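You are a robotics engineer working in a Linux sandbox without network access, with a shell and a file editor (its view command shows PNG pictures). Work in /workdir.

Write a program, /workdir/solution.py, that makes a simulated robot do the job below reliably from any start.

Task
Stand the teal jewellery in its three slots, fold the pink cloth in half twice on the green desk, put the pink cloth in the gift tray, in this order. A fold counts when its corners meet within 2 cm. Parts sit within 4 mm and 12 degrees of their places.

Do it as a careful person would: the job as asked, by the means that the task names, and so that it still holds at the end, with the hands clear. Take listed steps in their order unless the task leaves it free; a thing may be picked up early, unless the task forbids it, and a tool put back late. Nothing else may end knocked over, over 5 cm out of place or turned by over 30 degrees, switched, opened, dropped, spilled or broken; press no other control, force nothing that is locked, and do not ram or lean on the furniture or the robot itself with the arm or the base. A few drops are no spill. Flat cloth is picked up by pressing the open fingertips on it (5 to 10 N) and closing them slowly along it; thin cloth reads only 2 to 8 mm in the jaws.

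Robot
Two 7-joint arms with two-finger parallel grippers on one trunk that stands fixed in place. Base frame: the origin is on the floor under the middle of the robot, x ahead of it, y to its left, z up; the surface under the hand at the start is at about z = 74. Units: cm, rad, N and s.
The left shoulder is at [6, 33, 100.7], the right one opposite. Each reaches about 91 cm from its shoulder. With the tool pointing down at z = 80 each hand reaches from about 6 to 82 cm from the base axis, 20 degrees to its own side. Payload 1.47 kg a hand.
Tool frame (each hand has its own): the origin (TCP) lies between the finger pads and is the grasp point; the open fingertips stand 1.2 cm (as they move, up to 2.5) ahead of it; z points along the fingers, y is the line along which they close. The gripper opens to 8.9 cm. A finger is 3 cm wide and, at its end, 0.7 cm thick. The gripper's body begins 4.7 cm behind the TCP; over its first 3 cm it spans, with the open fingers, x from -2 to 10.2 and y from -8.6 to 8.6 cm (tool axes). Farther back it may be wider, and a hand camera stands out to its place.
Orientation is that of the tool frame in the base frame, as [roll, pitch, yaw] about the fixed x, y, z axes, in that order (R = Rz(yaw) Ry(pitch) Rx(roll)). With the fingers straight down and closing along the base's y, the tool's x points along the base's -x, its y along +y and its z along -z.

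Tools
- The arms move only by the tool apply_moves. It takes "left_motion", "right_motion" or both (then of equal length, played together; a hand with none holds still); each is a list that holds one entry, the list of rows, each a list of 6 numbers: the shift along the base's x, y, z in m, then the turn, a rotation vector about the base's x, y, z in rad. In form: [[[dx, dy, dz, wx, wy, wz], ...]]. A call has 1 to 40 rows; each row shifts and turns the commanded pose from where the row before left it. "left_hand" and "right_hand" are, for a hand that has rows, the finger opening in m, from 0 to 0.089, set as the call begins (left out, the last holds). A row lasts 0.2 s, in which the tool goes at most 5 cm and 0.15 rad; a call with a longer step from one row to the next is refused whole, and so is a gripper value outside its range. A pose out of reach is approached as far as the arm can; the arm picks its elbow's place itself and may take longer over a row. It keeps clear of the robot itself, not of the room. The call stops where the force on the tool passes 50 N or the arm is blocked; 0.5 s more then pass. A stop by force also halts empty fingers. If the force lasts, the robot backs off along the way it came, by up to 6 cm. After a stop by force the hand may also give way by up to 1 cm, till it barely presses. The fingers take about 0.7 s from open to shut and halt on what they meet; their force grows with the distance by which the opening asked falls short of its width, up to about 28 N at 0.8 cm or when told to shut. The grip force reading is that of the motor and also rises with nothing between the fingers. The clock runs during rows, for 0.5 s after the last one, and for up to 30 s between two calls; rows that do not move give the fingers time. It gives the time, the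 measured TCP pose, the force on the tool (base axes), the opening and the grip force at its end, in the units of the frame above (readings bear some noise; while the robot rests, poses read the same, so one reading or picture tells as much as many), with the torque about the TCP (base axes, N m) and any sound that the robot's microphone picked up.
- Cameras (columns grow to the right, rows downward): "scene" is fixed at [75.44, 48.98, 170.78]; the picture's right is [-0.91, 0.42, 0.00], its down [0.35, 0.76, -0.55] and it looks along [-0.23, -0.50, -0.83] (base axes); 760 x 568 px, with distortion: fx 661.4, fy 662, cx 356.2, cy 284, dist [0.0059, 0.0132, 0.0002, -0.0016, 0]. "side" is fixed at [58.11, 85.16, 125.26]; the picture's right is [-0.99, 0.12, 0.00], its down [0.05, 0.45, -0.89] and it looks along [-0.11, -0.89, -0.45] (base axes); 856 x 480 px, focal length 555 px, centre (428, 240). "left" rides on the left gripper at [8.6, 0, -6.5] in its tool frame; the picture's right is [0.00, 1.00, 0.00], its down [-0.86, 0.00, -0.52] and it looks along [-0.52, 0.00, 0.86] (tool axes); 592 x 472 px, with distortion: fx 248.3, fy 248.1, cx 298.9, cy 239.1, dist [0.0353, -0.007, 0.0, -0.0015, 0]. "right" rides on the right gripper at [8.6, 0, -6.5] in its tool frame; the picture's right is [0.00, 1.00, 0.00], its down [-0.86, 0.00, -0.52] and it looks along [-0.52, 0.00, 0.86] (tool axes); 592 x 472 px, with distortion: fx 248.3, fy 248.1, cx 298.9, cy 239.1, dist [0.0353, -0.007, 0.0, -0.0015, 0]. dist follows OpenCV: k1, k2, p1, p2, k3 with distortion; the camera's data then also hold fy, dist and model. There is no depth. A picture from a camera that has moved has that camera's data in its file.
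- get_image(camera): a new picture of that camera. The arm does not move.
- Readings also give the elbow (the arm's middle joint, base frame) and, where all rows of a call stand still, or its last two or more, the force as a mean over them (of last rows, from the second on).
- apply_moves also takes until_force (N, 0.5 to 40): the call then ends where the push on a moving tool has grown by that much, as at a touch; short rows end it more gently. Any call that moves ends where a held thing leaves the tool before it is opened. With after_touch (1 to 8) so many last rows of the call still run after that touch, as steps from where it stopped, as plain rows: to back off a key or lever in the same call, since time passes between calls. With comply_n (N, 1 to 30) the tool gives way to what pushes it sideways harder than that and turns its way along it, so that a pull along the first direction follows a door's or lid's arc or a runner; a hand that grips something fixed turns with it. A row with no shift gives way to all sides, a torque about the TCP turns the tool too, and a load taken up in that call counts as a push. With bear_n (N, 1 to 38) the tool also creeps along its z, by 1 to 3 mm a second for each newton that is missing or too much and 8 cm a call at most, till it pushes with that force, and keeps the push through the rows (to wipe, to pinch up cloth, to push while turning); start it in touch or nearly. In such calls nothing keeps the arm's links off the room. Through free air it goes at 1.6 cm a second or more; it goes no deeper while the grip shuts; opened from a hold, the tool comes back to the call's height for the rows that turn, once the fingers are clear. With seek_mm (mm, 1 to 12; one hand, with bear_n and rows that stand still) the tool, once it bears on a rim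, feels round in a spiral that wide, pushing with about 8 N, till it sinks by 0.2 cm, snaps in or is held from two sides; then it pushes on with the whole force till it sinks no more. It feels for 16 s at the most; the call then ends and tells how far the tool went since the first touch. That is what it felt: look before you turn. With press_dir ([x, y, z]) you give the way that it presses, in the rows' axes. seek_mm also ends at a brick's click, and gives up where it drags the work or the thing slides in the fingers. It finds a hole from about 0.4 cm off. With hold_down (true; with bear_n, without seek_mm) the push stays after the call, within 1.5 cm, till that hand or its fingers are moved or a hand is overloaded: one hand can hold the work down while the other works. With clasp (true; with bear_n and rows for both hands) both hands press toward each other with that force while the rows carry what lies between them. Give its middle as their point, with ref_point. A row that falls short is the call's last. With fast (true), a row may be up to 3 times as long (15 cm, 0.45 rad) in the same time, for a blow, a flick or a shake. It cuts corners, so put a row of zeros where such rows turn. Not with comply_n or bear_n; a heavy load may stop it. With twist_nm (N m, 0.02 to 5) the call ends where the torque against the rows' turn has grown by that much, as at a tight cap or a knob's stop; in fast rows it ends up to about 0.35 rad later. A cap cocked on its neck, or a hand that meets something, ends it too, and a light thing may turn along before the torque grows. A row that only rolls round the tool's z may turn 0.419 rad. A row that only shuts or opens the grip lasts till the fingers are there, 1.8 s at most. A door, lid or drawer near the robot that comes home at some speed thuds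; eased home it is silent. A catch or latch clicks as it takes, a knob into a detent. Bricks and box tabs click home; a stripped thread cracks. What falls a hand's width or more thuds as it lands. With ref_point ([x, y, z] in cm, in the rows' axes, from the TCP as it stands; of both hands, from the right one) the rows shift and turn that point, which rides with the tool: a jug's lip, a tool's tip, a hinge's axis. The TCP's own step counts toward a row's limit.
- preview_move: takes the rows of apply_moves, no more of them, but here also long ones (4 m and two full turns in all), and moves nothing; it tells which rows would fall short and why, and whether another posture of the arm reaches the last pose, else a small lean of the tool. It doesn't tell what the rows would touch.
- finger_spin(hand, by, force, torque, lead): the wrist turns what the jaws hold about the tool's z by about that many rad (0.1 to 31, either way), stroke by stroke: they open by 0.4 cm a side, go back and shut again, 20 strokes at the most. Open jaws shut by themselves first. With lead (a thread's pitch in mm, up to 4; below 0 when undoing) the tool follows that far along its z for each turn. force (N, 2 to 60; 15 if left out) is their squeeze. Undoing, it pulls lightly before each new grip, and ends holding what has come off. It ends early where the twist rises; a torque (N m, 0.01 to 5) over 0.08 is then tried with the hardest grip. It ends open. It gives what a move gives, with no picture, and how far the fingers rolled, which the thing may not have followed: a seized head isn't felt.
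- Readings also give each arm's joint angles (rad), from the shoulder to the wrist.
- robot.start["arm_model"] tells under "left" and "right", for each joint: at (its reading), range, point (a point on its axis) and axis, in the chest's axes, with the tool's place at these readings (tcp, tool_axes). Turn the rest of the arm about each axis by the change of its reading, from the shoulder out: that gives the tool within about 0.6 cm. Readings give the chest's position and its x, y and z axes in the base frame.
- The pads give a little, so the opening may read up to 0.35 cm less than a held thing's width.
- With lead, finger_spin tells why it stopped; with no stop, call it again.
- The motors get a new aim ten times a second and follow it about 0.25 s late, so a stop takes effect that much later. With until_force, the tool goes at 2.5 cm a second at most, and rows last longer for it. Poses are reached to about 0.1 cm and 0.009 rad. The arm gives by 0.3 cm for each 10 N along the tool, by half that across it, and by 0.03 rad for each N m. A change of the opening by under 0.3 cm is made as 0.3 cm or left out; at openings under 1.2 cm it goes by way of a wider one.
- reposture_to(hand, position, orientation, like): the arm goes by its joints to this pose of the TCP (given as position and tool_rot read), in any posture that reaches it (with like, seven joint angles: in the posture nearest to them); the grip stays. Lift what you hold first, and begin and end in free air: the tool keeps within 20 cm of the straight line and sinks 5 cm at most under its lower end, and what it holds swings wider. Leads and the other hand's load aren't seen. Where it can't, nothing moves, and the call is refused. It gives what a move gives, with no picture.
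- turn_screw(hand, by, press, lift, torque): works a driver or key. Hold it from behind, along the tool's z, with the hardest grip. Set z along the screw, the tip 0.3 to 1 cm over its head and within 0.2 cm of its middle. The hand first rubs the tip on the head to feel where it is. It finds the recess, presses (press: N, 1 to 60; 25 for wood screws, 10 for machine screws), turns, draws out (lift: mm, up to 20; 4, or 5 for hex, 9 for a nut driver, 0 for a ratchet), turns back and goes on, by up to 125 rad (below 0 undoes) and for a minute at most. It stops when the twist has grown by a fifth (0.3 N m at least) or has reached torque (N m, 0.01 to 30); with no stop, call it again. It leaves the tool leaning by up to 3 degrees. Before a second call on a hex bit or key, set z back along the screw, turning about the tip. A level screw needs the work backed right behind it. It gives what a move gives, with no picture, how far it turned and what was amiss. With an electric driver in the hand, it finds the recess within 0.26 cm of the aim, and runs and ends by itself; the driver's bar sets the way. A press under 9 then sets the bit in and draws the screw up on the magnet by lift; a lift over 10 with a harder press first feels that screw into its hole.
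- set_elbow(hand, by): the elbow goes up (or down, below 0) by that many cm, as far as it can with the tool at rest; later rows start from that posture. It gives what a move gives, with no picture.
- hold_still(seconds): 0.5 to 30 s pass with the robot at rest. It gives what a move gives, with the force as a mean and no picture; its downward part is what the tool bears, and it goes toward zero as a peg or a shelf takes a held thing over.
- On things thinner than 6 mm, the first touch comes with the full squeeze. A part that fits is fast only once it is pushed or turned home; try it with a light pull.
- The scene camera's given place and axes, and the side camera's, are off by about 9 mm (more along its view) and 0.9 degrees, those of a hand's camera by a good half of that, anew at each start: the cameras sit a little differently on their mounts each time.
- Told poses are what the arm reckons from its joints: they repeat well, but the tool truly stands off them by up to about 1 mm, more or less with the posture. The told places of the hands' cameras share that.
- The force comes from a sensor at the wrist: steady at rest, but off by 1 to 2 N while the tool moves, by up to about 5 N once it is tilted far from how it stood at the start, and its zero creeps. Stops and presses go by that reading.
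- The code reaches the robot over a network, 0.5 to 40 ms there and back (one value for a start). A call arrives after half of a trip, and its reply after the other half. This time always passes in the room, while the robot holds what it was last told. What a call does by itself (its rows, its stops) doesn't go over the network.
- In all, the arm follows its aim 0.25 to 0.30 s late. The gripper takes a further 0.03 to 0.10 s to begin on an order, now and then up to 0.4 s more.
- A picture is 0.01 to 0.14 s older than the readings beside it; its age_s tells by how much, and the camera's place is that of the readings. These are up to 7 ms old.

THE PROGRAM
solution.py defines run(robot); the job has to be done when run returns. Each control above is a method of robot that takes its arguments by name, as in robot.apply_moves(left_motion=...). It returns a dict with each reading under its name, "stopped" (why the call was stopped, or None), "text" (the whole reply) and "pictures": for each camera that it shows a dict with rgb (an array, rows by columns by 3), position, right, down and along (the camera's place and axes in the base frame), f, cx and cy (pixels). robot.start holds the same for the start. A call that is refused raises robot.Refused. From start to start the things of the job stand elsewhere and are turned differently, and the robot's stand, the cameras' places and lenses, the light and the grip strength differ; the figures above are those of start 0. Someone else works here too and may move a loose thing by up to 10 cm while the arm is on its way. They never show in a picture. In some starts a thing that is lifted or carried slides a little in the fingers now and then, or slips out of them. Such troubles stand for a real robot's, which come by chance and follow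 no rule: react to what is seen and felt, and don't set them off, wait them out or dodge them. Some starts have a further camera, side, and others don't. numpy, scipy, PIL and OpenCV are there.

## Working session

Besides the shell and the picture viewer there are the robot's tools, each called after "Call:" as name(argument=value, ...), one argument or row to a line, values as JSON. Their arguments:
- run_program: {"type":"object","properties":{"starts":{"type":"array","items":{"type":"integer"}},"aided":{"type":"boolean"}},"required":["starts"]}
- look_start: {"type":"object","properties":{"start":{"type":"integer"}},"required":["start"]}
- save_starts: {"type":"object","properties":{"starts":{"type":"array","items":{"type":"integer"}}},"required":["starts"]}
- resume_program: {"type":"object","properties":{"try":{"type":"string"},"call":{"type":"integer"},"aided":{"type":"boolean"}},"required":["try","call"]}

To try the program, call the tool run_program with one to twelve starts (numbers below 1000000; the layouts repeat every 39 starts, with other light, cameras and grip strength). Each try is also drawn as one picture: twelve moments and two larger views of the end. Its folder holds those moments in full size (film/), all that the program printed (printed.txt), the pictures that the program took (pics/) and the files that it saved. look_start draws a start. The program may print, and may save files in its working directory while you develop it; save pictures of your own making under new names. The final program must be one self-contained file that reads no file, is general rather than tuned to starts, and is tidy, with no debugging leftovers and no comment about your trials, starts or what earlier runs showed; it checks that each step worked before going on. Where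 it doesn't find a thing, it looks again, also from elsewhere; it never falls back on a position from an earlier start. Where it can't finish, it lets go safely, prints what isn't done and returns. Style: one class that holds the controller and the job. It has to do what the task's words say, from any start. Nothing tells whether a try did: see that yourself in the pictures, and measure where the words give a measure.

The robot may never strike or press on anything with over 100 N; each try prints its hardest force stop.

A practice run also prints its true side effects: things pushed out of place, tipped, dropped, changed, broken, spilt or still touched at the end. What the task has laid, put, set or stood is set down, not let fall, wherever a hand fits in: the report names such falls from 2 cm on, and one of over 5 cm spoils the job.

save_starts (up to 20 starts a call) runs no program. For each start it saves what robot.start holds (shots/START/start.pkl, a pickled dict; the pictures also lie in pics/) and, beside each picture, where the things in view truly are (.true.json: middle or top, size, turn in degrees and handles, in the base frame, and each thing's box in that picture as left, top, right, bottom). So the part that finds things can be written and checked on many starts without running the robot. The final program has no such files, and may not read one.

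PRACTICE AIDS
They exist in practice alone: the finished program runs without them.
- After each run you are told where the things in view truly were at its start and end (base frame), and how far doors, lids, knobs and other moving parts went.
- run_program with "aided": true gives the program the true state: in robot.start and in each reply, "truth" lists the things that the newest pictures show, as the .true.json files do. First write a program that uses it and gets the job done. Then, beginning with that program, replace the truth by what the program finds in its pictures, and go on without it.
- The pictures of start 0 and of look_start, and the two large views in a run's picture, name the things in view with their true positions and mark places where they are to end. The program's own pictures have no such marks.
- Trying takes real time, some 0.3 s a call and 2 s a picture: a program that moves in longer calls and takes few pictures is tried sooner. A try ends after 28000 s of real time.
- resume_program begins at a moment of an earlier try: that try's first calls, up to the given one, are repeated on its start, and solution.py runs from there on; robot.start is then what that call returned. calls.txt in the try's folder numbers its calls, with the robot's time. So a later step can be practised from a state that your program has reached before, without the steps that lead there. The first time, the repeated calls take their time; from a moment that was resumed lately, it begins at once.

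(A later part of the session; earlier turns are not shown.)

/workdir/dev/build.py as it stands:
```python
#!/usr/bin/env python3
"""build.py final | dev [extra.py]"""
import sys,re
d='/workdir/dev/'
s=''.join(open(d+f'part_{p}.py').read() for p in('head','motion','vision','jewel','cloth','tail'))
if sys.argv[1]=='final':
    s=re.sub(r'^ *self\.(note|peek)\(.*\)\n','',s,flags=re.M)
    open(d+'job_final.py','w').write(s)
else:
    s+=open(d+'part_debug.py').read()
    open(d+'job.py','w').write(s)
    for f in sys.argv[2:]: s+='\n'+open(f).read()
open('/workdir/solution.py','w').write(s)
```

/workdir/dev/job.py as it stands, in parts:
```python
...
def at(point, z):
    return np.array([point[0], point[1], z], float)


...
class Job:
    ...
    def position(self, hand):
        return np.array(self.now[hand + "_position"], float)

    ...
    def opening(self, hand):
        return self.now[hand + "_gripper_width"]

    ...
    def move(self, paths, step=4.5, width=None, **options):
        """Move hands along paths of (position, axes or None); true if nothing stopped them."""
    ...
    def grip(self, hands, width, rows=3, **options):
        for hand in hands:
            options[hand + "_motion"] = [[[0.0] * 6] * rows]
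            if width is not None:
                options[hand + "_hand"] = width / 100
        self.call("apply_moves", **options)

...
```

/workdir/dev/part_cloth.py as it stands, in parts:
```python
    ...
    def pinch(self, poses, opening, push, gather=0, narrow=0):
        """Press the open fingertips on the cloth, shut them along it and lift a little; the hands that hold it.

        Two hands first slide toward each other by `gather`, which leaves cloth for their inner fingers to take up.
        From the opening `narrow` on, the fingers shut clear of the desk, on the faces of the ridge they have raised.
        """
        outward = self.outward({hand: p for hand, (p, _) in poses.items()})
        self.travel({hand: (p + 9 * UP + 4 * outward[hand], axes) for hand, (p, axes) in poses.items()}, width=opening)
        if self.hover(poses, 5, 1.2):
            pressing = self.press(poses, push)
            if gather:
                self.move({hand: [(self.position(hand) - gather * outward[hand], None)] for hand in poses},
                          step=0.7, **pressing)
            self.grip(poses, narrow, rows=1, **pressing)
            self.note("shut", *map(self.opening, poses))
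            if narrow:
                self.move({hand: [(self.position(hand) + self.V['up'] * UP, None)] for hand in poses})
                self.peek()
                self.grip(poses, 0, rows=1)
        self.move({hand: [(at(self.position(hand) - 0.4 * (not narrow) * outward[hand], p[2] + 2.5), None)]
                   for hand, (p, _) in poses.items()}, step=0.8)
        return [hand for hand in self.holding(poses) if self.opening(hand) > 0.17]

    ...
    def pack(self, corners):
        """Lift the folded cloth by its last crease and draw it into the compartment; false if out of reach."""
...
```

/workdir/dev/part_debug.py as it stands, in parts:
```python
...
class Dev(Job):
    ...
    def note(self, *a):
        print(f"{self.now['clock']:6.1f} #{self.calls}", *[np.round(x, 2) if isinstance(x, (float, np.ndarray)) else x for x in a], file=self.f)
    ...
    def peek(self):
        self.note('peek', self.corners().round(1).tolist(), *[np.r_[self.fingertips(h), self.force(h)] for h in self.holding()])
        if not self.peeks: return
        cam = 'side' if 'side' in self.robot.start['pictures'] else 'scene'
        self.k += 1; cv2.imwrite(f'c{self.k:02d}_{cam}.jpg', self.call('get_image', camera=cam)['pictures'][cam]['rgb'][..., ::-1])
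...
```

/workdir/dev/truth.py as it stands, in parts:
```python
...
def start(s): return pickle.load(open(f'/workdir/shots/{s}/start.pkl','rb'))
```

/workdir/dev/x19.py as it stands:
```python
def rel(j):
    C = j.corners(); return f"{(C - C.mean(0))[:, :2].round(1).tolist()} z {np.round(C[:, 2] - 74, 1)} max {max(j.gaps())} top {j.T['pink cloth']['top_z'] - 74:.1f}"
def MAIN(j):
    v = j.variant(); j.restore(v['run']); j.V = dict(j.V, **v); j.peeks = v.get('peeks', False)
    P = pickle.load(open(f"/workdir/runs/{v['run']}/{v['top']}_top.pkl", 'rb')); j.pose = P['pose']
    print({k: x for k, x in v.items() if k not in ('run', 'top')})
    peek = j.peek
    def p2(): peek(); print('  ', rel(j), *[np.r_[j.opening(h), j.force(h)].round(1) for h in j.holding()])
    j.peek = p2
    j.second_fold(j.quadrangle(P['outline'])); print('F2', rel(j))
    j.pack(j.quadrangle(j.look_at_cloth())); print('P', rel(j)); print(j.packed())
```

```bash
cd /workdir; python3 - <<'E'
s=open('dev/part_debug.py').read()
s=s.replace("cam = 'side' if 'side' in self.robot.start['pictures'] else 'scene'","cam = self.peeks if isinstance(self.peeks, str) else 'side' if 'side' in self.robot.start['pictures'] else 'scene'")
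open('dev/part_debug.py','w').write(s)
s=open('dev/part_cloth.py').read()
s=s.replace("""            self.note("shut", *map(self.opening, poses))
            if narrow:
""","""            self.note("shut", *map(self.opening, poses))
            if narrow:
                self.peek()
""").replace("""                self.grip(poses, 0, rows=1)
        self.move({hand: [(at(self.position(hand) - 0.4""","""                self.grip(poses, 0, rows=1)
                self.peek()
        self.move({hand: [(at(self.position(hand) - 0.4""").replace("if self.opening(hand) > 0.17]","if self.opening(hand) > 0.17 or narrow]")
open('dev/part_cloth.py','w').write(s)
s=open('dev/x19.py').read()
s=s.replace("    j.pack(","    if v.get('pack'): j.pack(")
open('dev/x19.py','w').write(s)
E
cat > dev/peeks.py <<'E'
import cv2,glob,numpy as np,sys
rows=[]
for run in sys.argv[2:]:
    fs=sorted(glob.glob(f'/workdir/runs/{run}*/c*_{sys.argv[1]}.jpg'))[:6]
    ims=[cv2.resize(cv2.imread(f)[130:472,130:470],(320,320),interpolation=cv2.INTER_CUBIC) for f in fs]
    while len(ims)<6: ims.append(ims[0]*0)
    rows.append(np.hstack(ims[:5]))
cv2.imwrite('/workdir/view/a.png',np.vstack(rows))
E
echo '[{"run":"064_start221","top":"c11","peeks":"left"}]' > dev/variants.json; python3 dev/build.py dev dev/x19.py
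```

```text
(no output)
```

Call:
resume_program(
  try="064_start221",
  call=215,
  aided=true,
)

```text
start 221: the program ran to its end; ended at 495 s after 18 calls; force stops 0; side effects: none; picture: runs/085_start221/film.png
truly, at the start (base frame, cm): blue gift tray middle [49.5, -17.7, 75.4], turned -14.0 degrees; teal resin bangle middle [37.5, 26.7, 78.2], turned 100.0 degrees; teal resin ring middle [38.8, 19.4, 76.5], turned 100.0 degrees; teal resin pendant middle [39.7, 14.2, 76.7], turned 100.0 degrees; pink cloth middle [61.8, 19.8, 75.6], its own corners [[64.3, 10.0, 74.1], [56.7, 16.1, 74.1], [64.7, 31.3, 74.1], [68.5, 28.9, 74.1]], 27% lying open; green desk top [54.9, -6.2, 74.0], turned -90.0 degrees; gift tray top [48.6, -21.3, 74.4], turned -14.0 degrees; jewellery rest middle [38.4, 21.5, 75.0], turned -80.0 degrees; door lever middle [82.2, 56.2, 102.1], turned to -0.0 degrees (shut 0.0, open 40.0)
truly, at the end (base frame, cm): blue gift tray middle [49.5, -17.7, 75.4], turned -14.0 degrees; teal resin bangle middle [68.1, -18.7, 78.2], turned 70.0 degrees; teal resin ring middle [65.4, -26.0, 76.5], turned 70.0 degrees; teal resin pendant middle [63.5, -30.9, 76.7], turned 69.0 degrees; pink cloth middle [42.0, 10.7, 74.4], its own corners [[35.2, 18.1, 74.1], [35.5, 17.7, 74.1], [34.4, 16.5, 74.2], [33.6, 15.6, 74.1]], 27% lying open; green desk top [54.9, -6.2, 74.0], turned -90.0 degrees; gift tray top [48.6, -21.3, 74.4], turned -14.0 degrees; jewellery rest middle [66.1, -24.1, 75.0], turned -110.0 degrees
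truly, parts that move: door lever turns from 0 (shut) to 40 (open) degrees: -0 at the start, -0 to -0 on the way, -0 at the end
{'peeks': 'left'}
   [[-12.3, 0.4], [12.6, -0.1], [12.4, 0.0], [-12.6, -0.4]] z [0.1 0.1 0.1 0.1] max 25.2 top 2.7
   [[-12.4, 0.5], [12.6, -0.1], [12.4, -0.0], [-12.7, -0.3]] z [0.1 0.1 0.1 0.1] max 25.3 top 3.1
   [[-11.5, 0.8], [11.8, -0.2], [11.9, -0.2], [-12.1, -0.5]] z [0.1 0.2 0.1 0.1] max 24.0 top 3.3 [ 0.3 -0.1 -0.9  0.6] [ 0.3 -0.2  0.8  0.6]
   [[0.0, 0.6], [0.4, 0.5], [0.9, 0.0], [-1.4, -1.2]] z [2.9 3.2 2.  1.8] max 2.6 top 17.7 [ 0.3 -0.4 -3.3  0. ] [ 0.3  0.3  3.6 -0.4]
   [[0.6, 1.1], [0.8, 0.7], [-0.3, -0.4], [-1.0, -1.3]] z [0.1 0.1 0.3 0.2] max 2.9 top 4.0 [ 0.3 -0.5 -2.4  2.1] [ 0.3 -0.8  3.   3. ]
F2 [[0.5, 1.1], [0.8, 0.7], [-0.3, -0.5], [-1.1, -1.4]] z [0.1 0.1 0.2 0.1] max 3.0 top 2.3
```

```bash
cd /workdir; python3 dev/peeks.py left 085
```

```text
(no output)
```

View /workdir/view/a.png

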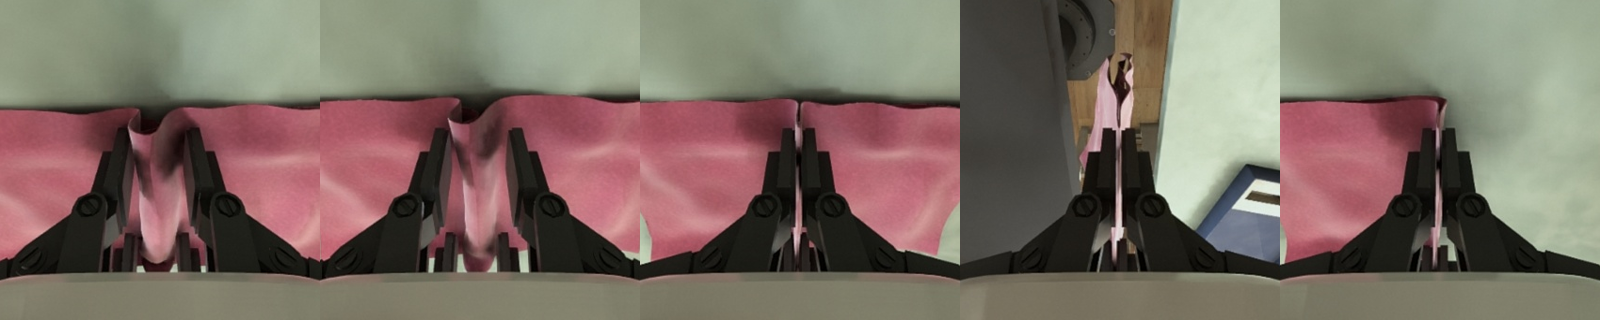

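```bash
cd /workdir/dev && wc -l part_*.py && cat part_cloth.py
```

```text
  485 part_cloth.py
   84 part_debug.py
  177 part_head.py
  443 part_jewel.py
  144 part_motion.py
   35 part_tail.py
  244 part_vision.py
 1612 total

    # -------------------------------------------------------- seeing the cloth

    def free_from(self):
        """The y from which on the hands are clear of the things on the desk and of the robot's right shoulder."""
        taken = [place(self.pose[name], np.array([(-x, y, 0), (x, y, 0), (x, -y, 0), (-x, -y, 0)]))[:, 1].max()
                 for name, (x, y) in (("tray", TRAY_HALF), ("rest", REST_HALF))]
        taken += [centre[1] + PIECES[name]["radius"] * abs(axis[0]) + 8 for name, centre, axis in self.others(None)]
        return max(*taken, -22, 14 - self.pose["desk"][0] + DESK_HALF[0])

    def bench(self):
        """The middle of the front edge of the desk's free part."""
        desk = self.pose["desk"]
        return np.array([desk[0] - DESK_HALF[0], min(self.free_from() + 22, desk[1] + DESK_HALF[1] - 17), DESK_Z])

    def cloth_outline(self, views, z=DESK_Z + 0.2):
        """The outline of the cloth as all the views show it, as evenly spaced points going anticlockwise, or None."""
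        desk, cell = self.pose["desk"], 0.125
        low, high = desk[:2] - DESK_HALF - 4, desk[:2] + DESK_HALF + 4
        pink, other = False, False
        for view in views:
            _, here, free = self.from_above(view, low, high, cell, z, "pink", "free")
            pink, other = pink | here & free, other | ~here & free
        contours = cv2.findContours(grow(grow(pink & ~other, 3), -3).astype(np.uint8), cv2.RETR_EXTERNAL,
                                    cv2.CHAIN_APPROX_NONE)[0]
        contour = max(contours, key=cv2.contourArea, default=None)
        if contour is None or cv2.contourArea(contour) * cell ** 2 < 30:
            return None
        points = gaussian_filter1d(low + contour[:, 0, ::-1] * cell, 1.5, axis=0, mode="wrap")
        way = np.r_[0, np.cumsum(np.linalg.norm(np.diff(points, axis=0), axis=1))]
        even = np.arange(0, way[-1], 0.2)
        return np.c_[np.interp(even, way, points[:, 0]), np.interp(even, way, points[:, 1]), np.full(len(even), z)]

    def look_at_cloth(self):
        """The cloth's outline, looked for on the free part of the desk first."""
        if self.now["clock"] > PATIENCE:
            raise RuntimeError("the cloth does not come out neat")
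        bench = self.bench()
        for left, right in ((14, -14), (14, -40), (26, -55)):
            goals = {hand: (bench + [10, aside, 31], tool(0, np.radians(29))) for hand, aside in zip(SIDE, (left, right))}
            self.travel(goals, width=0)
            for hand in SIDE:
                if self.twisted(hand):
                    self.unwind(hand, *goals[hand])
            outline = self.cloth_outline([self.picture(hand) for hand in SIDE])
            if outline is not None and outline[:, 1].mean() > bench[1] + right - 12:
                return outline
        raise RuntimeError("the cloth was not found")

    @staticmethod
    def tips(outline):
        """Where an outline juts out, each with the direction inward and how much it looks like a corner of the cloth."""
        def bend(points):
            before, after = (heading((np.roll(outline, by, 0) - outline).T) for by in (points, -points))
            return (before - after) % (2 * np.pi), after

        (angles, onward), (fine, _) = bend(14), bend(5)
        merits = np.linalg.norm(outline - outline.mean(0), axis=1) / 5 - 1.7 * fine
        return [dict(point=outline[i], along=0.2 * i, merit=merits[i], inward=unit(onward[i] + angles[i] / 2))
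                for i in np.flatnonzero((angles == minimum_filter1d(angles, 21, mode="wrap")) & (angles < 2.4))]

    @staticmethod
    def quadrangle(outline):
        """The corners at which the four sides of an outline would meet, anticlockwise from the near left one."""
        corners = np.c_[cv2.boxPoints(cv2.minAreaRect(np.float32(outline[:, :2]))), np.full(4, DESK_Z)]
        corners = corners[np.argsort((heading((corners - corners.mean(0)).T) - np.pi / 2) % (2 * np.pi))]
        for _ in range(2):
            lines = []
            for start, end in zip(corners, np.roll(corners, -1, 0)):
                along, inward, _ = unplace((*start[:2], heading(end - start)), outline).T
                length = np.linalg.norm(end - start)
                side = (abs(along - length / 2) < 0.4 * length) & (inward < np.ptp(inward) / 4)
                points = outline[side] if side.sum() > 5 else np.array([start, end])
                dx, dy, x, y = cv2.fitLine(np.float32(points[:, :2]), cv2.DIST_L12, 0, 0.01, 0.01).ravel()
                lines.append(np.cross([x, y, 1], [x + dx, y + dy, 1]))
            meetings = np.cross(np.roll(lines, 1, 0), lines)
            corners[:, :2] = meetings[:, :2] / meetings[:, 2:]
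        return corners

    def measure(self, outline, folds):
        """How much longer the outline's sides are than with so many folds, and how blunt its corners are."""
        corners = self.quadrangle(outline)
        excess = np.linalg.norm(np.roll(corners, -1, 0) - corners, axis=1) - np.tile(FOLDED[folds], 2)
        return excess, np.linalg.norm(corners[:, None] - outline, axis=2).min(1)

    def neat(self, outline, folds):
        """Whether an outline is that of the cloth lying flat, folded so many times with its corners together."""
        excess, blunt = self.measure(outline, folds)
        self.note("NEAT", folds, excess, blunt)
        return excess.min() > -1.6 and excess.max() < 1.6 and blunt.max() < (1.25 if folds == 0 else 1.8)

    # -------------------------------------------------------- holding the cloth

    def leaning(self, hand, point, facing, toward=None, swing=0 * UP, most=70):
        """The tool pose with its fingertips at a point and swung as wished, leaning on `toward` as its reach asks."""
        toward = bearing(hand, point) if toward is None else toward
        swings = (swing + tilt * unit(toward) for tilt in np.radians(range(0, most + 1, 5)))
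        options = (tool(facing, np.linalg.norm(swing), heading(swing)) for swing in swings)
        axes = max(options, key=lambda axes: min(self.spare(hand, point - TIP * axes[:, 2], axes, 4), 2.5))
        return point - TIP * axes[:, 2], axes

    def unhindered(self, position, axes, opening):
        """Whether the hand, with its fingertips on the cloth, is over the desk and clear of what stands there."""
        tips = position + np.array([(x, y * opening / 2, TIP) for x in (-FINGER, FINGER) for y in (-1, 0, 1)]) @ axes.T
        body = position + hull(opening) @ axes.T
        return (self.on_desk(tips, 0.3).all() and (tips[:, 2] - self.ground(None, tips, 1.3)).min() > -1
                and (body[:, 2] - self.ground(None, body, 3)).min() > 0.5)

    def plan_pinch(self, hand, point, facing, lean=0, freedom=(0, 20, -20, 40, -40, 60, -60)):
        """A tool pose that pinches a point with both fingers alike, facing as nearly as it can as wished, or None."""
        point = at(point, self.ground(None, point[None])[0])
        for facing in facing + np.radians(freedom):
            toward = facing if np.cos(facing - bearing(hand, point)) > 0 else facing + np.pi
            pose = tips_on(point, self.leaning(hand, point, facing, toward, lean * unit(facing), 35)[1])
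            if self.spare(hand, *pose, 5) > 0.8 and self.unhindered(*pose, 5):
                return pose
        return None

    def fingertips(self, hand):
        return self.position(hand) + TIP * self.axes(hand)[:, 2]

    def holding(self, hands=SIDE):
        return [hand for hand in hands if 0.11 < self.opening(hand) < 1.8]

    def press(self, poses, push):
        """Lower the fingertips onto the cloth and bear on it; the options that keep the push up."""
        self.move({hand: [(p + (tip_at(self.opening(hand)) - TIP + 0.3) * UP, axes)] for hand, (p, axes) in poses.items()},
                  step=0.5, until_force=3)
        pressing = dict(bear_n=push, press_dir=[0, 0, -1])
        self.grip(poses, None, **pressing)
        return pressing

    def hover(self, poses, *heights):
        """Bring the hands down through heights above tool poses; true if they get there."""
        self.move({hand: [(p + height * UP, axes) for height in heights] for hand, (p, axes) in poses.items()}, step=2)
        return all(self.arrived(hand, p + heights[-1] * UP, 0.8) for hand, (p, _) in poses.items())

    @staticmethod
    def outward(places):
        """For each hand the level direction away from the other one, if there is another."""
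        middle = np.mean(list(places.values()), 0)
        return {hand: (len(places) - 1) * unit(heading(point - middle)) for hand, point in places.items()}

    def pinch(self, poses, opening, push, gather=0, narrow=0):
        """Press the open fingertips on the cloth, shut them along it and lift a little; the hands that hold it.

        Two hands first slide toward each other by `gather`, which leaves cloth for their inner fingers to take up.
        From the opening `narrow` on, the fingers shut clear of the desk, on the faces of the ridge they have raised.
        """
        outward = self.outward({hand: p for hand, (p, _) in poses.items()})
        self.travel({hand: (p + 9 * UP + 4 * outward[hand], axes) for hand, (p, axes) in poses.items()}, width=opening)
        if self.hover(poses, 5, 1.2):
            pressing = self.press(poses, push)
            if gather:
                self.move({hand: [(self.position(hand) - gather * outward[hand], None)] for hand in poses},
                          step=0.7, **pressing)
            self.grip(poses, narrow, rows=1, **pressing)
            self.note("shut", *map(self.opening, poses))
            if narrow:
                self.peek()
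                self.move({hand: [(self.position(hand) + self.V['up'] * UP, None)] for hand in poses})
                self.peek()
                self.grip(poses, 0, rows=1)
                self.peek()
        self.move({hand: [(at(self.position(hand) - 0.4 * (not narrow) * outward[hand], p[2] + 2.5), None)]
                   for hand, (p, _) in poses.items()}, step=0.8)
        return [hand for hand in self.holding(poses) if self.opening(hand) > 0.17 or narrow]

    def withdraw(self, hands):
        """Let go of the cloth and lift the hands away from it and from each other."""
        if self.holding(hands):
            self.grip(hands, 4.4, rows=2)
        outward = self.outward({hand: self.position(hand) for hand in hands})
        self.move({hand: [(self.position(hand) + 4 * UP, None), (self.position(hand) + 9 * UP + 5 * way, None)]
                   for hand, way in outward.items()}, step=2.5)

    def smooth_out(self, poses, outward):
        """Bear on the cloth and slide each hand's outer finger along it, which draws ridges flat."""
        pressing = self.press(poses, 4)
        drifts = {hand: 2.4 * np.sign(axes[:, 1] @ outward[hand]) * axes[:, 1] for hand, (_, axes) in poses.items()}
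        self.move({hand: [(self.position(hand) + at(drift, 0), None)] for hand, drift in drifts.items()},
                  step=0.8, width=5, **pressing)

    def carry(self, path, grips, **options):
        """Move the hands' middle through points, each hand at its (offset, facing); true if they keep the cloth."""
        self.move({hand: [self.leaning(hand, point + offset, facing) for point in path]
                   for hand, (offset, facing) in grips.items()}, **options)
        return self.holding(grips) == list(grips)

    def pair_paths(self, stations, trail=0, slack=0):
        """Tool paths that carry both hands as one to the first station (middle, way ahead), and on through the rest."""
        left, right = (self.fingertips(hand) for hand in SIDE)
        middle, ahead = (left + right) / 2, wrap(heading(left - right) - np.pi / 2)
        first = zip(np.linspace(at(middle, stations[0][0][2]), stations[0][0], 9), np.linspace(ahead, stations[0][1], 9))
        stations, paths = [*first, *stations[1:]], {hand: [] for hand in SIDE}
        for hand in SIDE:
            swing, facing = swing_and_facing(self.axes(hand))
            offset = (self.fingertips(hand) - middle) * (1 - slack / np.linalg.norm(left - right))
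            for k, (point, way) in enumerate(stations):
                turned = turn(UP * (way - ahead))
                lean = turned @ np.cross(UP, swing) - trail * min(k / 8, 1) * unit(way)
                paths[hand].append(self.leaning(hand, point + turned @ offset, facing + way - ahead, swing=lean))
        return {hand: path[:9] for hand, path in paths.items()}, {hand: path[9:] for hand, path in paths.items()}

    # ------------------------------------------------------ spreading the cloth

    def plan_pair(self, spots):
        """Poses that pinch two spots, with the hands turned and leaning so that they clear each other, or None."""
        grips = [(0, 0), (30, 0), (-30, 0), (60, 0), (90, 0), (-60, 0), (-90, 0), (70, -20), (90, -20)]
        line = heading(spots["left"] - spots["right"])
        ahead = wrap(line - np.pi / 2)
        if abs(ahead) > (1.65 if np.linalg.norm(spots["left"] - spots["right"]) > 20.5 else 0.95):
            return None
        options = [[(rank, pose) for rank, (outward, lean) in enumerate(np.radians(grips))
                    for pose in [self.plan_pinch(hand, spots[hand], ahead + SIDE[hand] * outward, lean, [0])] if pose]
                   for hand in SIDE]
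        across = np.array([unit(line + aside) for aside in np.radians([-60, -30, 0, 30, 60])]).T
        for pair in sorted(product(*options), key=lambda pair: pair[0][0] + pair[1][0]):
            left, right = ((position + hull(4.4) @ axes.T) @ across for _, (position, axes) in pair)
            if (left.min(0) - right.max(0)).max() > (2 if abs(ahead) < 0.95 else 5):
                return {hand: pose for hand, (_, pose) in zip(SIDE, pair)}
        return None

    def pair_score(self, outline, left, right, held):
        """How likely two tips are the ends of one hem; the two that were held last are put behind others."""
        round_trip, between = 0.2 * len(outline), abs(left["along"] - right["along"])
        score = left["merit"] + right["merit"] - 0.4 * max(min(between, round_trip - between) - 30, 0)
        score += 0.8 * (np.cross(left["point"] - right["point"], outline.mean(0) - right["point"])[2] > 0)
        score -= 3 * (len(held) == 2 and all(min(np.linalg.norm(tip["point"] - p) for p in held) < 7
                                             for tip in (left, right)))
        return score + self.chance.normal(0, 0.25)

    def choose_pair(self, outline, held, inset):
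        """The tool poses within the two tips that are most likely the ends of one hem, or None."""
        for pair in sorted(permutations(self.tips(outline), 2), key=lambda pair: -self.pair_score(outline, *pair, held)):
            poses = self.plan_pair({hand: tip["point"] + inset * tip["inward"] for hand, tip in zip(SIDE, pair)})
            if poses:
                self.note("pair", 0, "x", *(tip["point"][:2] for tip in pair))
                return poses
        return None

    def choose_spot(self, outline):
        """The tool pose for the tip that juts out farthest, or else for any spot within the outline."""
        middle = outline.mean(0)
        tips = sorted(self.tips(outline), key=lambda tip: self.chance.normal(0, 0.3) - tip["merit"])
        spots = [tip["point"] + 3.4 * tip["inward"] for tip in tips]
        spots += [middle + way * (point - middle) for way in (0.3, 0.6, 0.8) for point in outline[::15]]
        for spot in spots:
            for hand in sorted(SIDE, key=lambda hand: np.linalg.norm(spot - SHOULDER[hand])):
                pose = self.plan_pinch(hand, spot, bearing(hand, spot))
                if pose:
                    return {hand: pose}
        raise RuntimeError("the cloth is out of reach")

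    def lay_out(self, grips, path, end):
        """Draw the hanging cloth along a path, then down to `end`, and smooth it out there."""
        ends = ({hand: self.plan_pinch(hand, end - [back, aside, 0] + narrow * offset, facing)
                 for hand, (offset, facing) in grips.items()}
                for narrow in (1, 0.8) for back in range(0, 15, 2) for aside in (0, 2, -2))
        poses = next((poses for poses in ends if None not in poses.values()), None)
        if poses is None:
            self.carry([self.bench() + [15, 0, 30], self.bench() + [15, 0, 2]], grips, step=2.5)
            return
        end = np.mean([at(p + TIP * axes[:, 2], DESK_Z) for p, axes in poses.values()], 0)
        if self.carry(path[:1], grips, step=2.5):
            self.call("hold_still", seconds=0.5)
            self.peek()
            back = unit(heading(path[-1] - end))
            if self.carry([*path[1:], end + 3 * back + 2.5 * UP], grips, step=2):
                self.hover(poses, 1.2)
                self.smooth_out(poses, {hand: offset - 12 * back for hand, (offset, _) in grips.items()})

    def spread_by_one(self, hand):
        """Let the cloth hang from one hand and lay it out across the free part of the desk."""
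        bench, other = self.bench(), "left" if hand == "right" else "right"
        self.shift(other, 8 * self.outward({each: self.position(each) for each in SIDE})[other], width=3)
        self.travel({other: (HOME[other] + [0, 8 * SIDE[other], 0], tool(0))})
        start = at((min(bench[0] + 37, 79), bench[1] + 2 + 12 * SIDE[hand]), DESK_Z)
        end = at((max(bench[0] + 6, 36), bench[1] - 14 * SIDE[hand]), DESK_Z)
        grips = {hand: (0 * UP, swing_and_facing(self.axes(hand))[1])}
        if self.carry([at(self.fingertips(hand), DESK_Z + height) for height in (15, 40)], grips, step=3):
            self.lay_out(grips, [start + gone * (end - start) + height * UP
                                 for gone, height in ((0, 39), (0.15, 22), (0.5, 7))], end)

    def spread_by_two(self, middle, length):
        """Lift the cloth in both hands, pull it taut between them and lay it out; `length` of it hangs below them.

        Cloth that trails behind the hands is drawn over the desk's front edge, which combs its hem straight.
        Cloth that trails beyond them is drawn toward the robot, gently enough for the hem to land unrolled.
        """
        left, right = (self.fingertips(hand) for hand in SIDE)
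        bench, span = self.bench(), np.linalg.norm(left - right)
        if np.cross(left - right, middle - right)[2] > 0:
            high, *path, end = bench + np.array([(10, 0, length + 4), (-1.5, 0, length + 1), (-1.5, 0, 13), (10, 0, 9),
                                                 (length + 4.5, 0, 0)])
        else:
            start, end = (at((x, bench[1]), DESK_Z) for x in (min(bench[0] + 41, 87), max(bench[0] + 4.5, 31)))
            high = bench + [25, 0, 31]
            path = start + np.array([(0, 0, 26), (0, 0, 23.3), (-8, 0, 21.4), (-15, 0, 19.5), (-21, 0, 15.5)])
        self.move(self.pair_paths([(high, 0)], slack=np.clip(span - 19, 0, 2.5))[0], step=3)
        if len(self.holding()) < 2:
            return
        slack = self.move({hand: [(self.position(hand) + [0, SIDE[hand] * (40 - span) / 2, 0], None)] for hand in SIDE},
                          step=0.25, until_force=2.5)
        span = (self.fingertips("left") - self.fingertips("right"))[1] - 0.8
        self.note("span", span, self.force("left"), self.force("right"))
        if slack or span < 14.5:
            self.grip([min(SIDE, key=self.opening)], 3)
        if len(self.holding()) == 2:
            self.lay_out({hand: (np.array([0, SIDE[hand] * span / 2, 0]), swing_and_facing(self.axes(hand))[1])
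                          for hand in SIDE}, path, end)

    def spread(self, outline, held=(), stalls=0):
        """Take the cloth by its likeliest corners, or if stuck by one, and lay it out anew; where it was let go.

        The narrower the pinch, the likelier it takes only one of several layers.
        """
        shown = self.shown(outline)
        inset, opening = 3.4 if shown > 0.6 else 2.4, 4.6 if shown > 0.85 else 4 - 0.35 * min(stalls, 2)
        stuck = stalls % 5 == 4 and shown < 0.6
        poses = not stuck and self.choose_pair(outline, held, inset) or self.choose_spot(outline)
        self.go_home(*(hand for hand in SIDE if hand not in poses))
        span = np.linalg.norm(np.ptp([position for position, _ in poses.values()], axis=0))
        self.note("opening", opening)
        hands = self.pinch(poses, opening, 8, 2 * (span > 21 and shown > 0.6))
        for hand, (position, axes) in poses.items():
            if hand not in hands:
                self.pinch({hand: (position + 0.8 * unit(heading(outline.mean(0) - position)), axes)}, 4.6, 12)
        if self.holding(poses) == list(poses):
            if len(poses) == 2:
                self.spread_by_two(outline.mean(0), 30 - inset)
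            if len(self.holding(poses)) == 1:
                self.spread_by_one(*self.holding(poses))
        held = [at(self.fingertips(hand), DESK_Z) for hand in poses]
        self.withdraw(list(poses))
        return held

    def mend(self, outline, blunt):
        """Roll out the corners that are turned under, by pressing their arches down and inward."""
        corners = self.quadrangle(outline)
        for corner, lacking in zip(corners, blunt):
            inward = unit(heading(corners.mean(0) - corner))
            for hand in sorted(SIDE, key=lambda hand: np.linalg.norm(corner - SHOULDER[hand])) * int(lacking > 1.1):
                facing = nearest_facing(inward, bearing(hand, corner))
                pose = self.plan_pinch(hand, corner + (lacking + 1.5) * inward, facing)
                if pose:
                    self.go_home(*(other for other in SIDE if other != hand))
                    path = [(pose[0] - back * inward + height * UP, pose[1])
                            for back, height in ((3, 7), (3, 2.4), (1.8, 1.6), (0.8, 1.1), (0, 0.4))]
                    self.travel({hand: path[0]}, width=0.3)
                    self.go(hand, *path[1:], step=1)
                    self.peek()
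                    self.smooth_out({hand: pose}, {hand: -inward})
                    self.withdraw([hand])
                    break

    @staticmethod
    def shown(outline):
        return cv2.contourArea(np.float32(outline[:, :2])) / CLOTH ** 2

    def flatten(self, outline):
        """Lay the cloth out over and over till it lies open and flat; its outline."""
        held, best, stalls, mended = [], 0, 0, False
        while not self.neat(outline, 0):
            shown, (excess, blunt) = self.shown(outline), self.measure(outline, 0)
            mended = not mended and shown > 0.92 and excess.min() > -2.2 and 1.1 < blunt.max() < 2.6
            if mended:
                self.note("mend", blunt)
                self.mend(outline, blunt)
            else:
                stalls = 0 if shown > best + 0.07 or shown < best - 0.3 else stalls + 1
                held, best = self.spread(outline, held, stalls), best if stalls else shown
            outline = self.look_at_cloth()
        return outline

    # -------------------------------------------------------- folding the cloth

    def draw_down(self, approach, paths, way, beyond):
        """Bring the hanging cloth into place, draw it down along tool paths, let go and brush its crease flat."""
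        self.move(approach, step=2.5)
        self.call("hold_still", seconds=0.5)
        self.peek()
        self.move(paths, step=1.8)
        self.peek()
        self.grip(paths, 2.3)
        self.move({hand: [(self.position(hand) + beyond * unit(way) + step, None)
                          for step in (0, 5 * UP, [0, 6 * SIDE[hand] * (len(paths) - 1), 12])] for hand in paths}, step=1.8)

    def plan_across(self, corners, grips):
        """Poses that pinch the middles of the left and right sides, with each hand at its (inset, facing, lean), or None."""
        ends = dict(left=(corners[0] + corners[3]) / 2, right=(corners[1] + corners[2]) / 2)
        line = unit(heading(ends["left"] - ends["right"]))
        poses = {hand: self.plan_pinch(hand, ends[hand] - SIDE[hand] * inset * line, heading(facing * line), lean,
                                       (0, 10, -10, 20, -20)) for hand, (inset, facing, lean) in zip(SIDE, grips)}
        return None if None in poses.values() else poses

    def first_fold(self, corners):
        """Lift the cloth by the middles of two hems, turn it a quarter and draw it down to the right, doubled."""
        poses = self.plan_across(corners, [(2.3, 1, 0), (2.3, 1, 0)])
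        if poses and self.pinch(poses, self.V['w1'], 8, narrow=self.V['n1']) == list(SIDE):
            end, way = at((self.bench()[0] + 17, self.free_from() + 9), DESK_Z), -np.pi / 2
            stations = [(end + [0, left, height], way)
                        for left, height in ((26, 15.3), (17, 11.8), (12, 8.3), (4, 2), (0, 1.2))]
            self.draw_down(*self.pair_paths(stations, np.radians(25), self.V['s1']), way, 4)
        elif poses:
            self.withdraw(SIDE)
        return bool(poses)

    def second_fold(self, corners):
        """Lift the strip by the middles of its long sides and draw it over the desk's front edge, doubled."""
        poses = (self.plan_across(corners, [(2.4, 1, 0), (2, -1, -0.37)])
                 or self.plan_across(corners, [(2.4, 1, -0.37), (2, -1, 0)]))
        if poses and self.pinch(poses, self.V['w2'], 8, narrow=self.V['n2']) == list(SIDE):
            edge = at((self.bench()[0], self.free_from() + 13), DESK_Z)
            stations = [(edge + [ahead, 0, height], 0)
                        for ahead, height in ((-6, 15.5), (-4, 8), (3, 6), (11, 3), (17, self.V['low']))]
            self.draw_down(*self.pair_paths(stations, 0, self.V['s2']), 0, 0)
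        elif poses:
            self.withdraw(SIDE)
        return bool(poses)

    def plan_packing(self):
        """The best tool path that lands the cloth beside the tray and draws it over the rim, and the way that it goes."""
        tray, plans = self.pose["tray"], []
        for way, across, trail in product(tray[2] + [0, np.pi], (np.pi / 2, -np.pi / 2), np.radians([25, 15, 5, -10])):
            axes, frame = tool(way + across, trail, way + np.pi), (*place(tray, COMPARTMENT)[:2], way)
            path = [(place(frame, (gone, 0, COMPARTMENT[2] + height)) - TIP * axes[:, 2], axes)
                    for gone, height in self.V[self.V['pk']]]
            spare = min(self.spare("right", *pose, 2.3) for pose in path)
            landing = self.ground(None, place(frame, np.mgrid[-22:-11:2, -7:8:2, 0:1].reshape(3, -1).T))
            plans.append((min(spare, 1) - abs(trail - 0.25) - (landing > DESK_Z).any() + np.cos(way) / 10, path, way))
        self.note("plan", max(p[0] for p in plans))
        return max(plans, key=lambda plan: plan[0])[1:]

    def pack(self, corners):
        """Lift the folded cloth by its last crease and draw it into the compartment; false if out of reach."""
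        crease = (corners[2] + corners[3]) / 2
        body = unit(heading(corners.mean(0) - crease))
        pose = self.plan_pinch("right", crease + 0.3 * body, heading(body) - np.pi / 2, 0, (0, 10, -10, 20, -20))
        if pose is None or self.ground(None, corners).max() > DESK_Z:
            return False
        self.go_home("left")
        self.locate("tray", "right")
        self.travel({"right": (pose[0] + 7 * UP, pose[1])}, width=4.5)
        self.hover({"right": pose}, 0.45)
        self.grip(["right"], 0, rows=1)
        self.note("ridge", self.opening("right"))
        if self.holding(["right"]) or self.pinch({"right": pose}, 4.5, 7):
            here, (path, way) = self.position("right"), self.plan_packing()
            approach = [(here + 5 * body + 6 * UP, None), (at(here + 7 * body, DESK_Z + 26), None),
                        (at(path[0][0], DESK_Z + 26), path[0][1]), path[0]]
            self.draw_down({"right": approach}, {"right": path[1:]}, way, self.V['tb'])
        return True

    def packed(self):
        """Look whether the cloth lies folded in the tray's compartment."""
        self.grip(["right"], OPEN, rows=1)
        self.locate("tray", "right")
        target, views = place(self.pose["tray"], COMPARTMENT), []
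        for facing in (-0.9, 0.9):
            self.travel({"right": self.viewpoint("right", target, bearing("right", target) + facing, 22)})
            views.append(self.picture("right"))
        outline = self.cloth_outline(views, COMPARTMENT[2] + 0.3)
        if outline is None:
            return False
        inside = np.abs(unplace(self.pose["tray"], outline) - COMPARTMENT)[:, :2].max() < 10.1
        return self.neat(outline, 2) and inside

    def fold_and_pack(self):
        """Go from stage to stage, each time looking at the result, and start over where it is not neat."""
        folds = 0
        while not self.done["put the cloth in the tray"]:
            outline = self.look_at_cloth()
            folds = next((count for count in range(folds, 0, -1) if self.neat(outline, count)), 0)
            self.done["fold the cloth twice"] = folds == 2
            if folds == 0:
                outline = self.flatten(outline)
            if not (self.first_fold, self.second_fold, self.pack)[folds](self.quadrangle(outline)):
                self.spread(outline)
                folds = 0
            elif folds < 2:
                folds += 1
            else:
                self.done["put the cloth in the tray"] = self.packed()
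```

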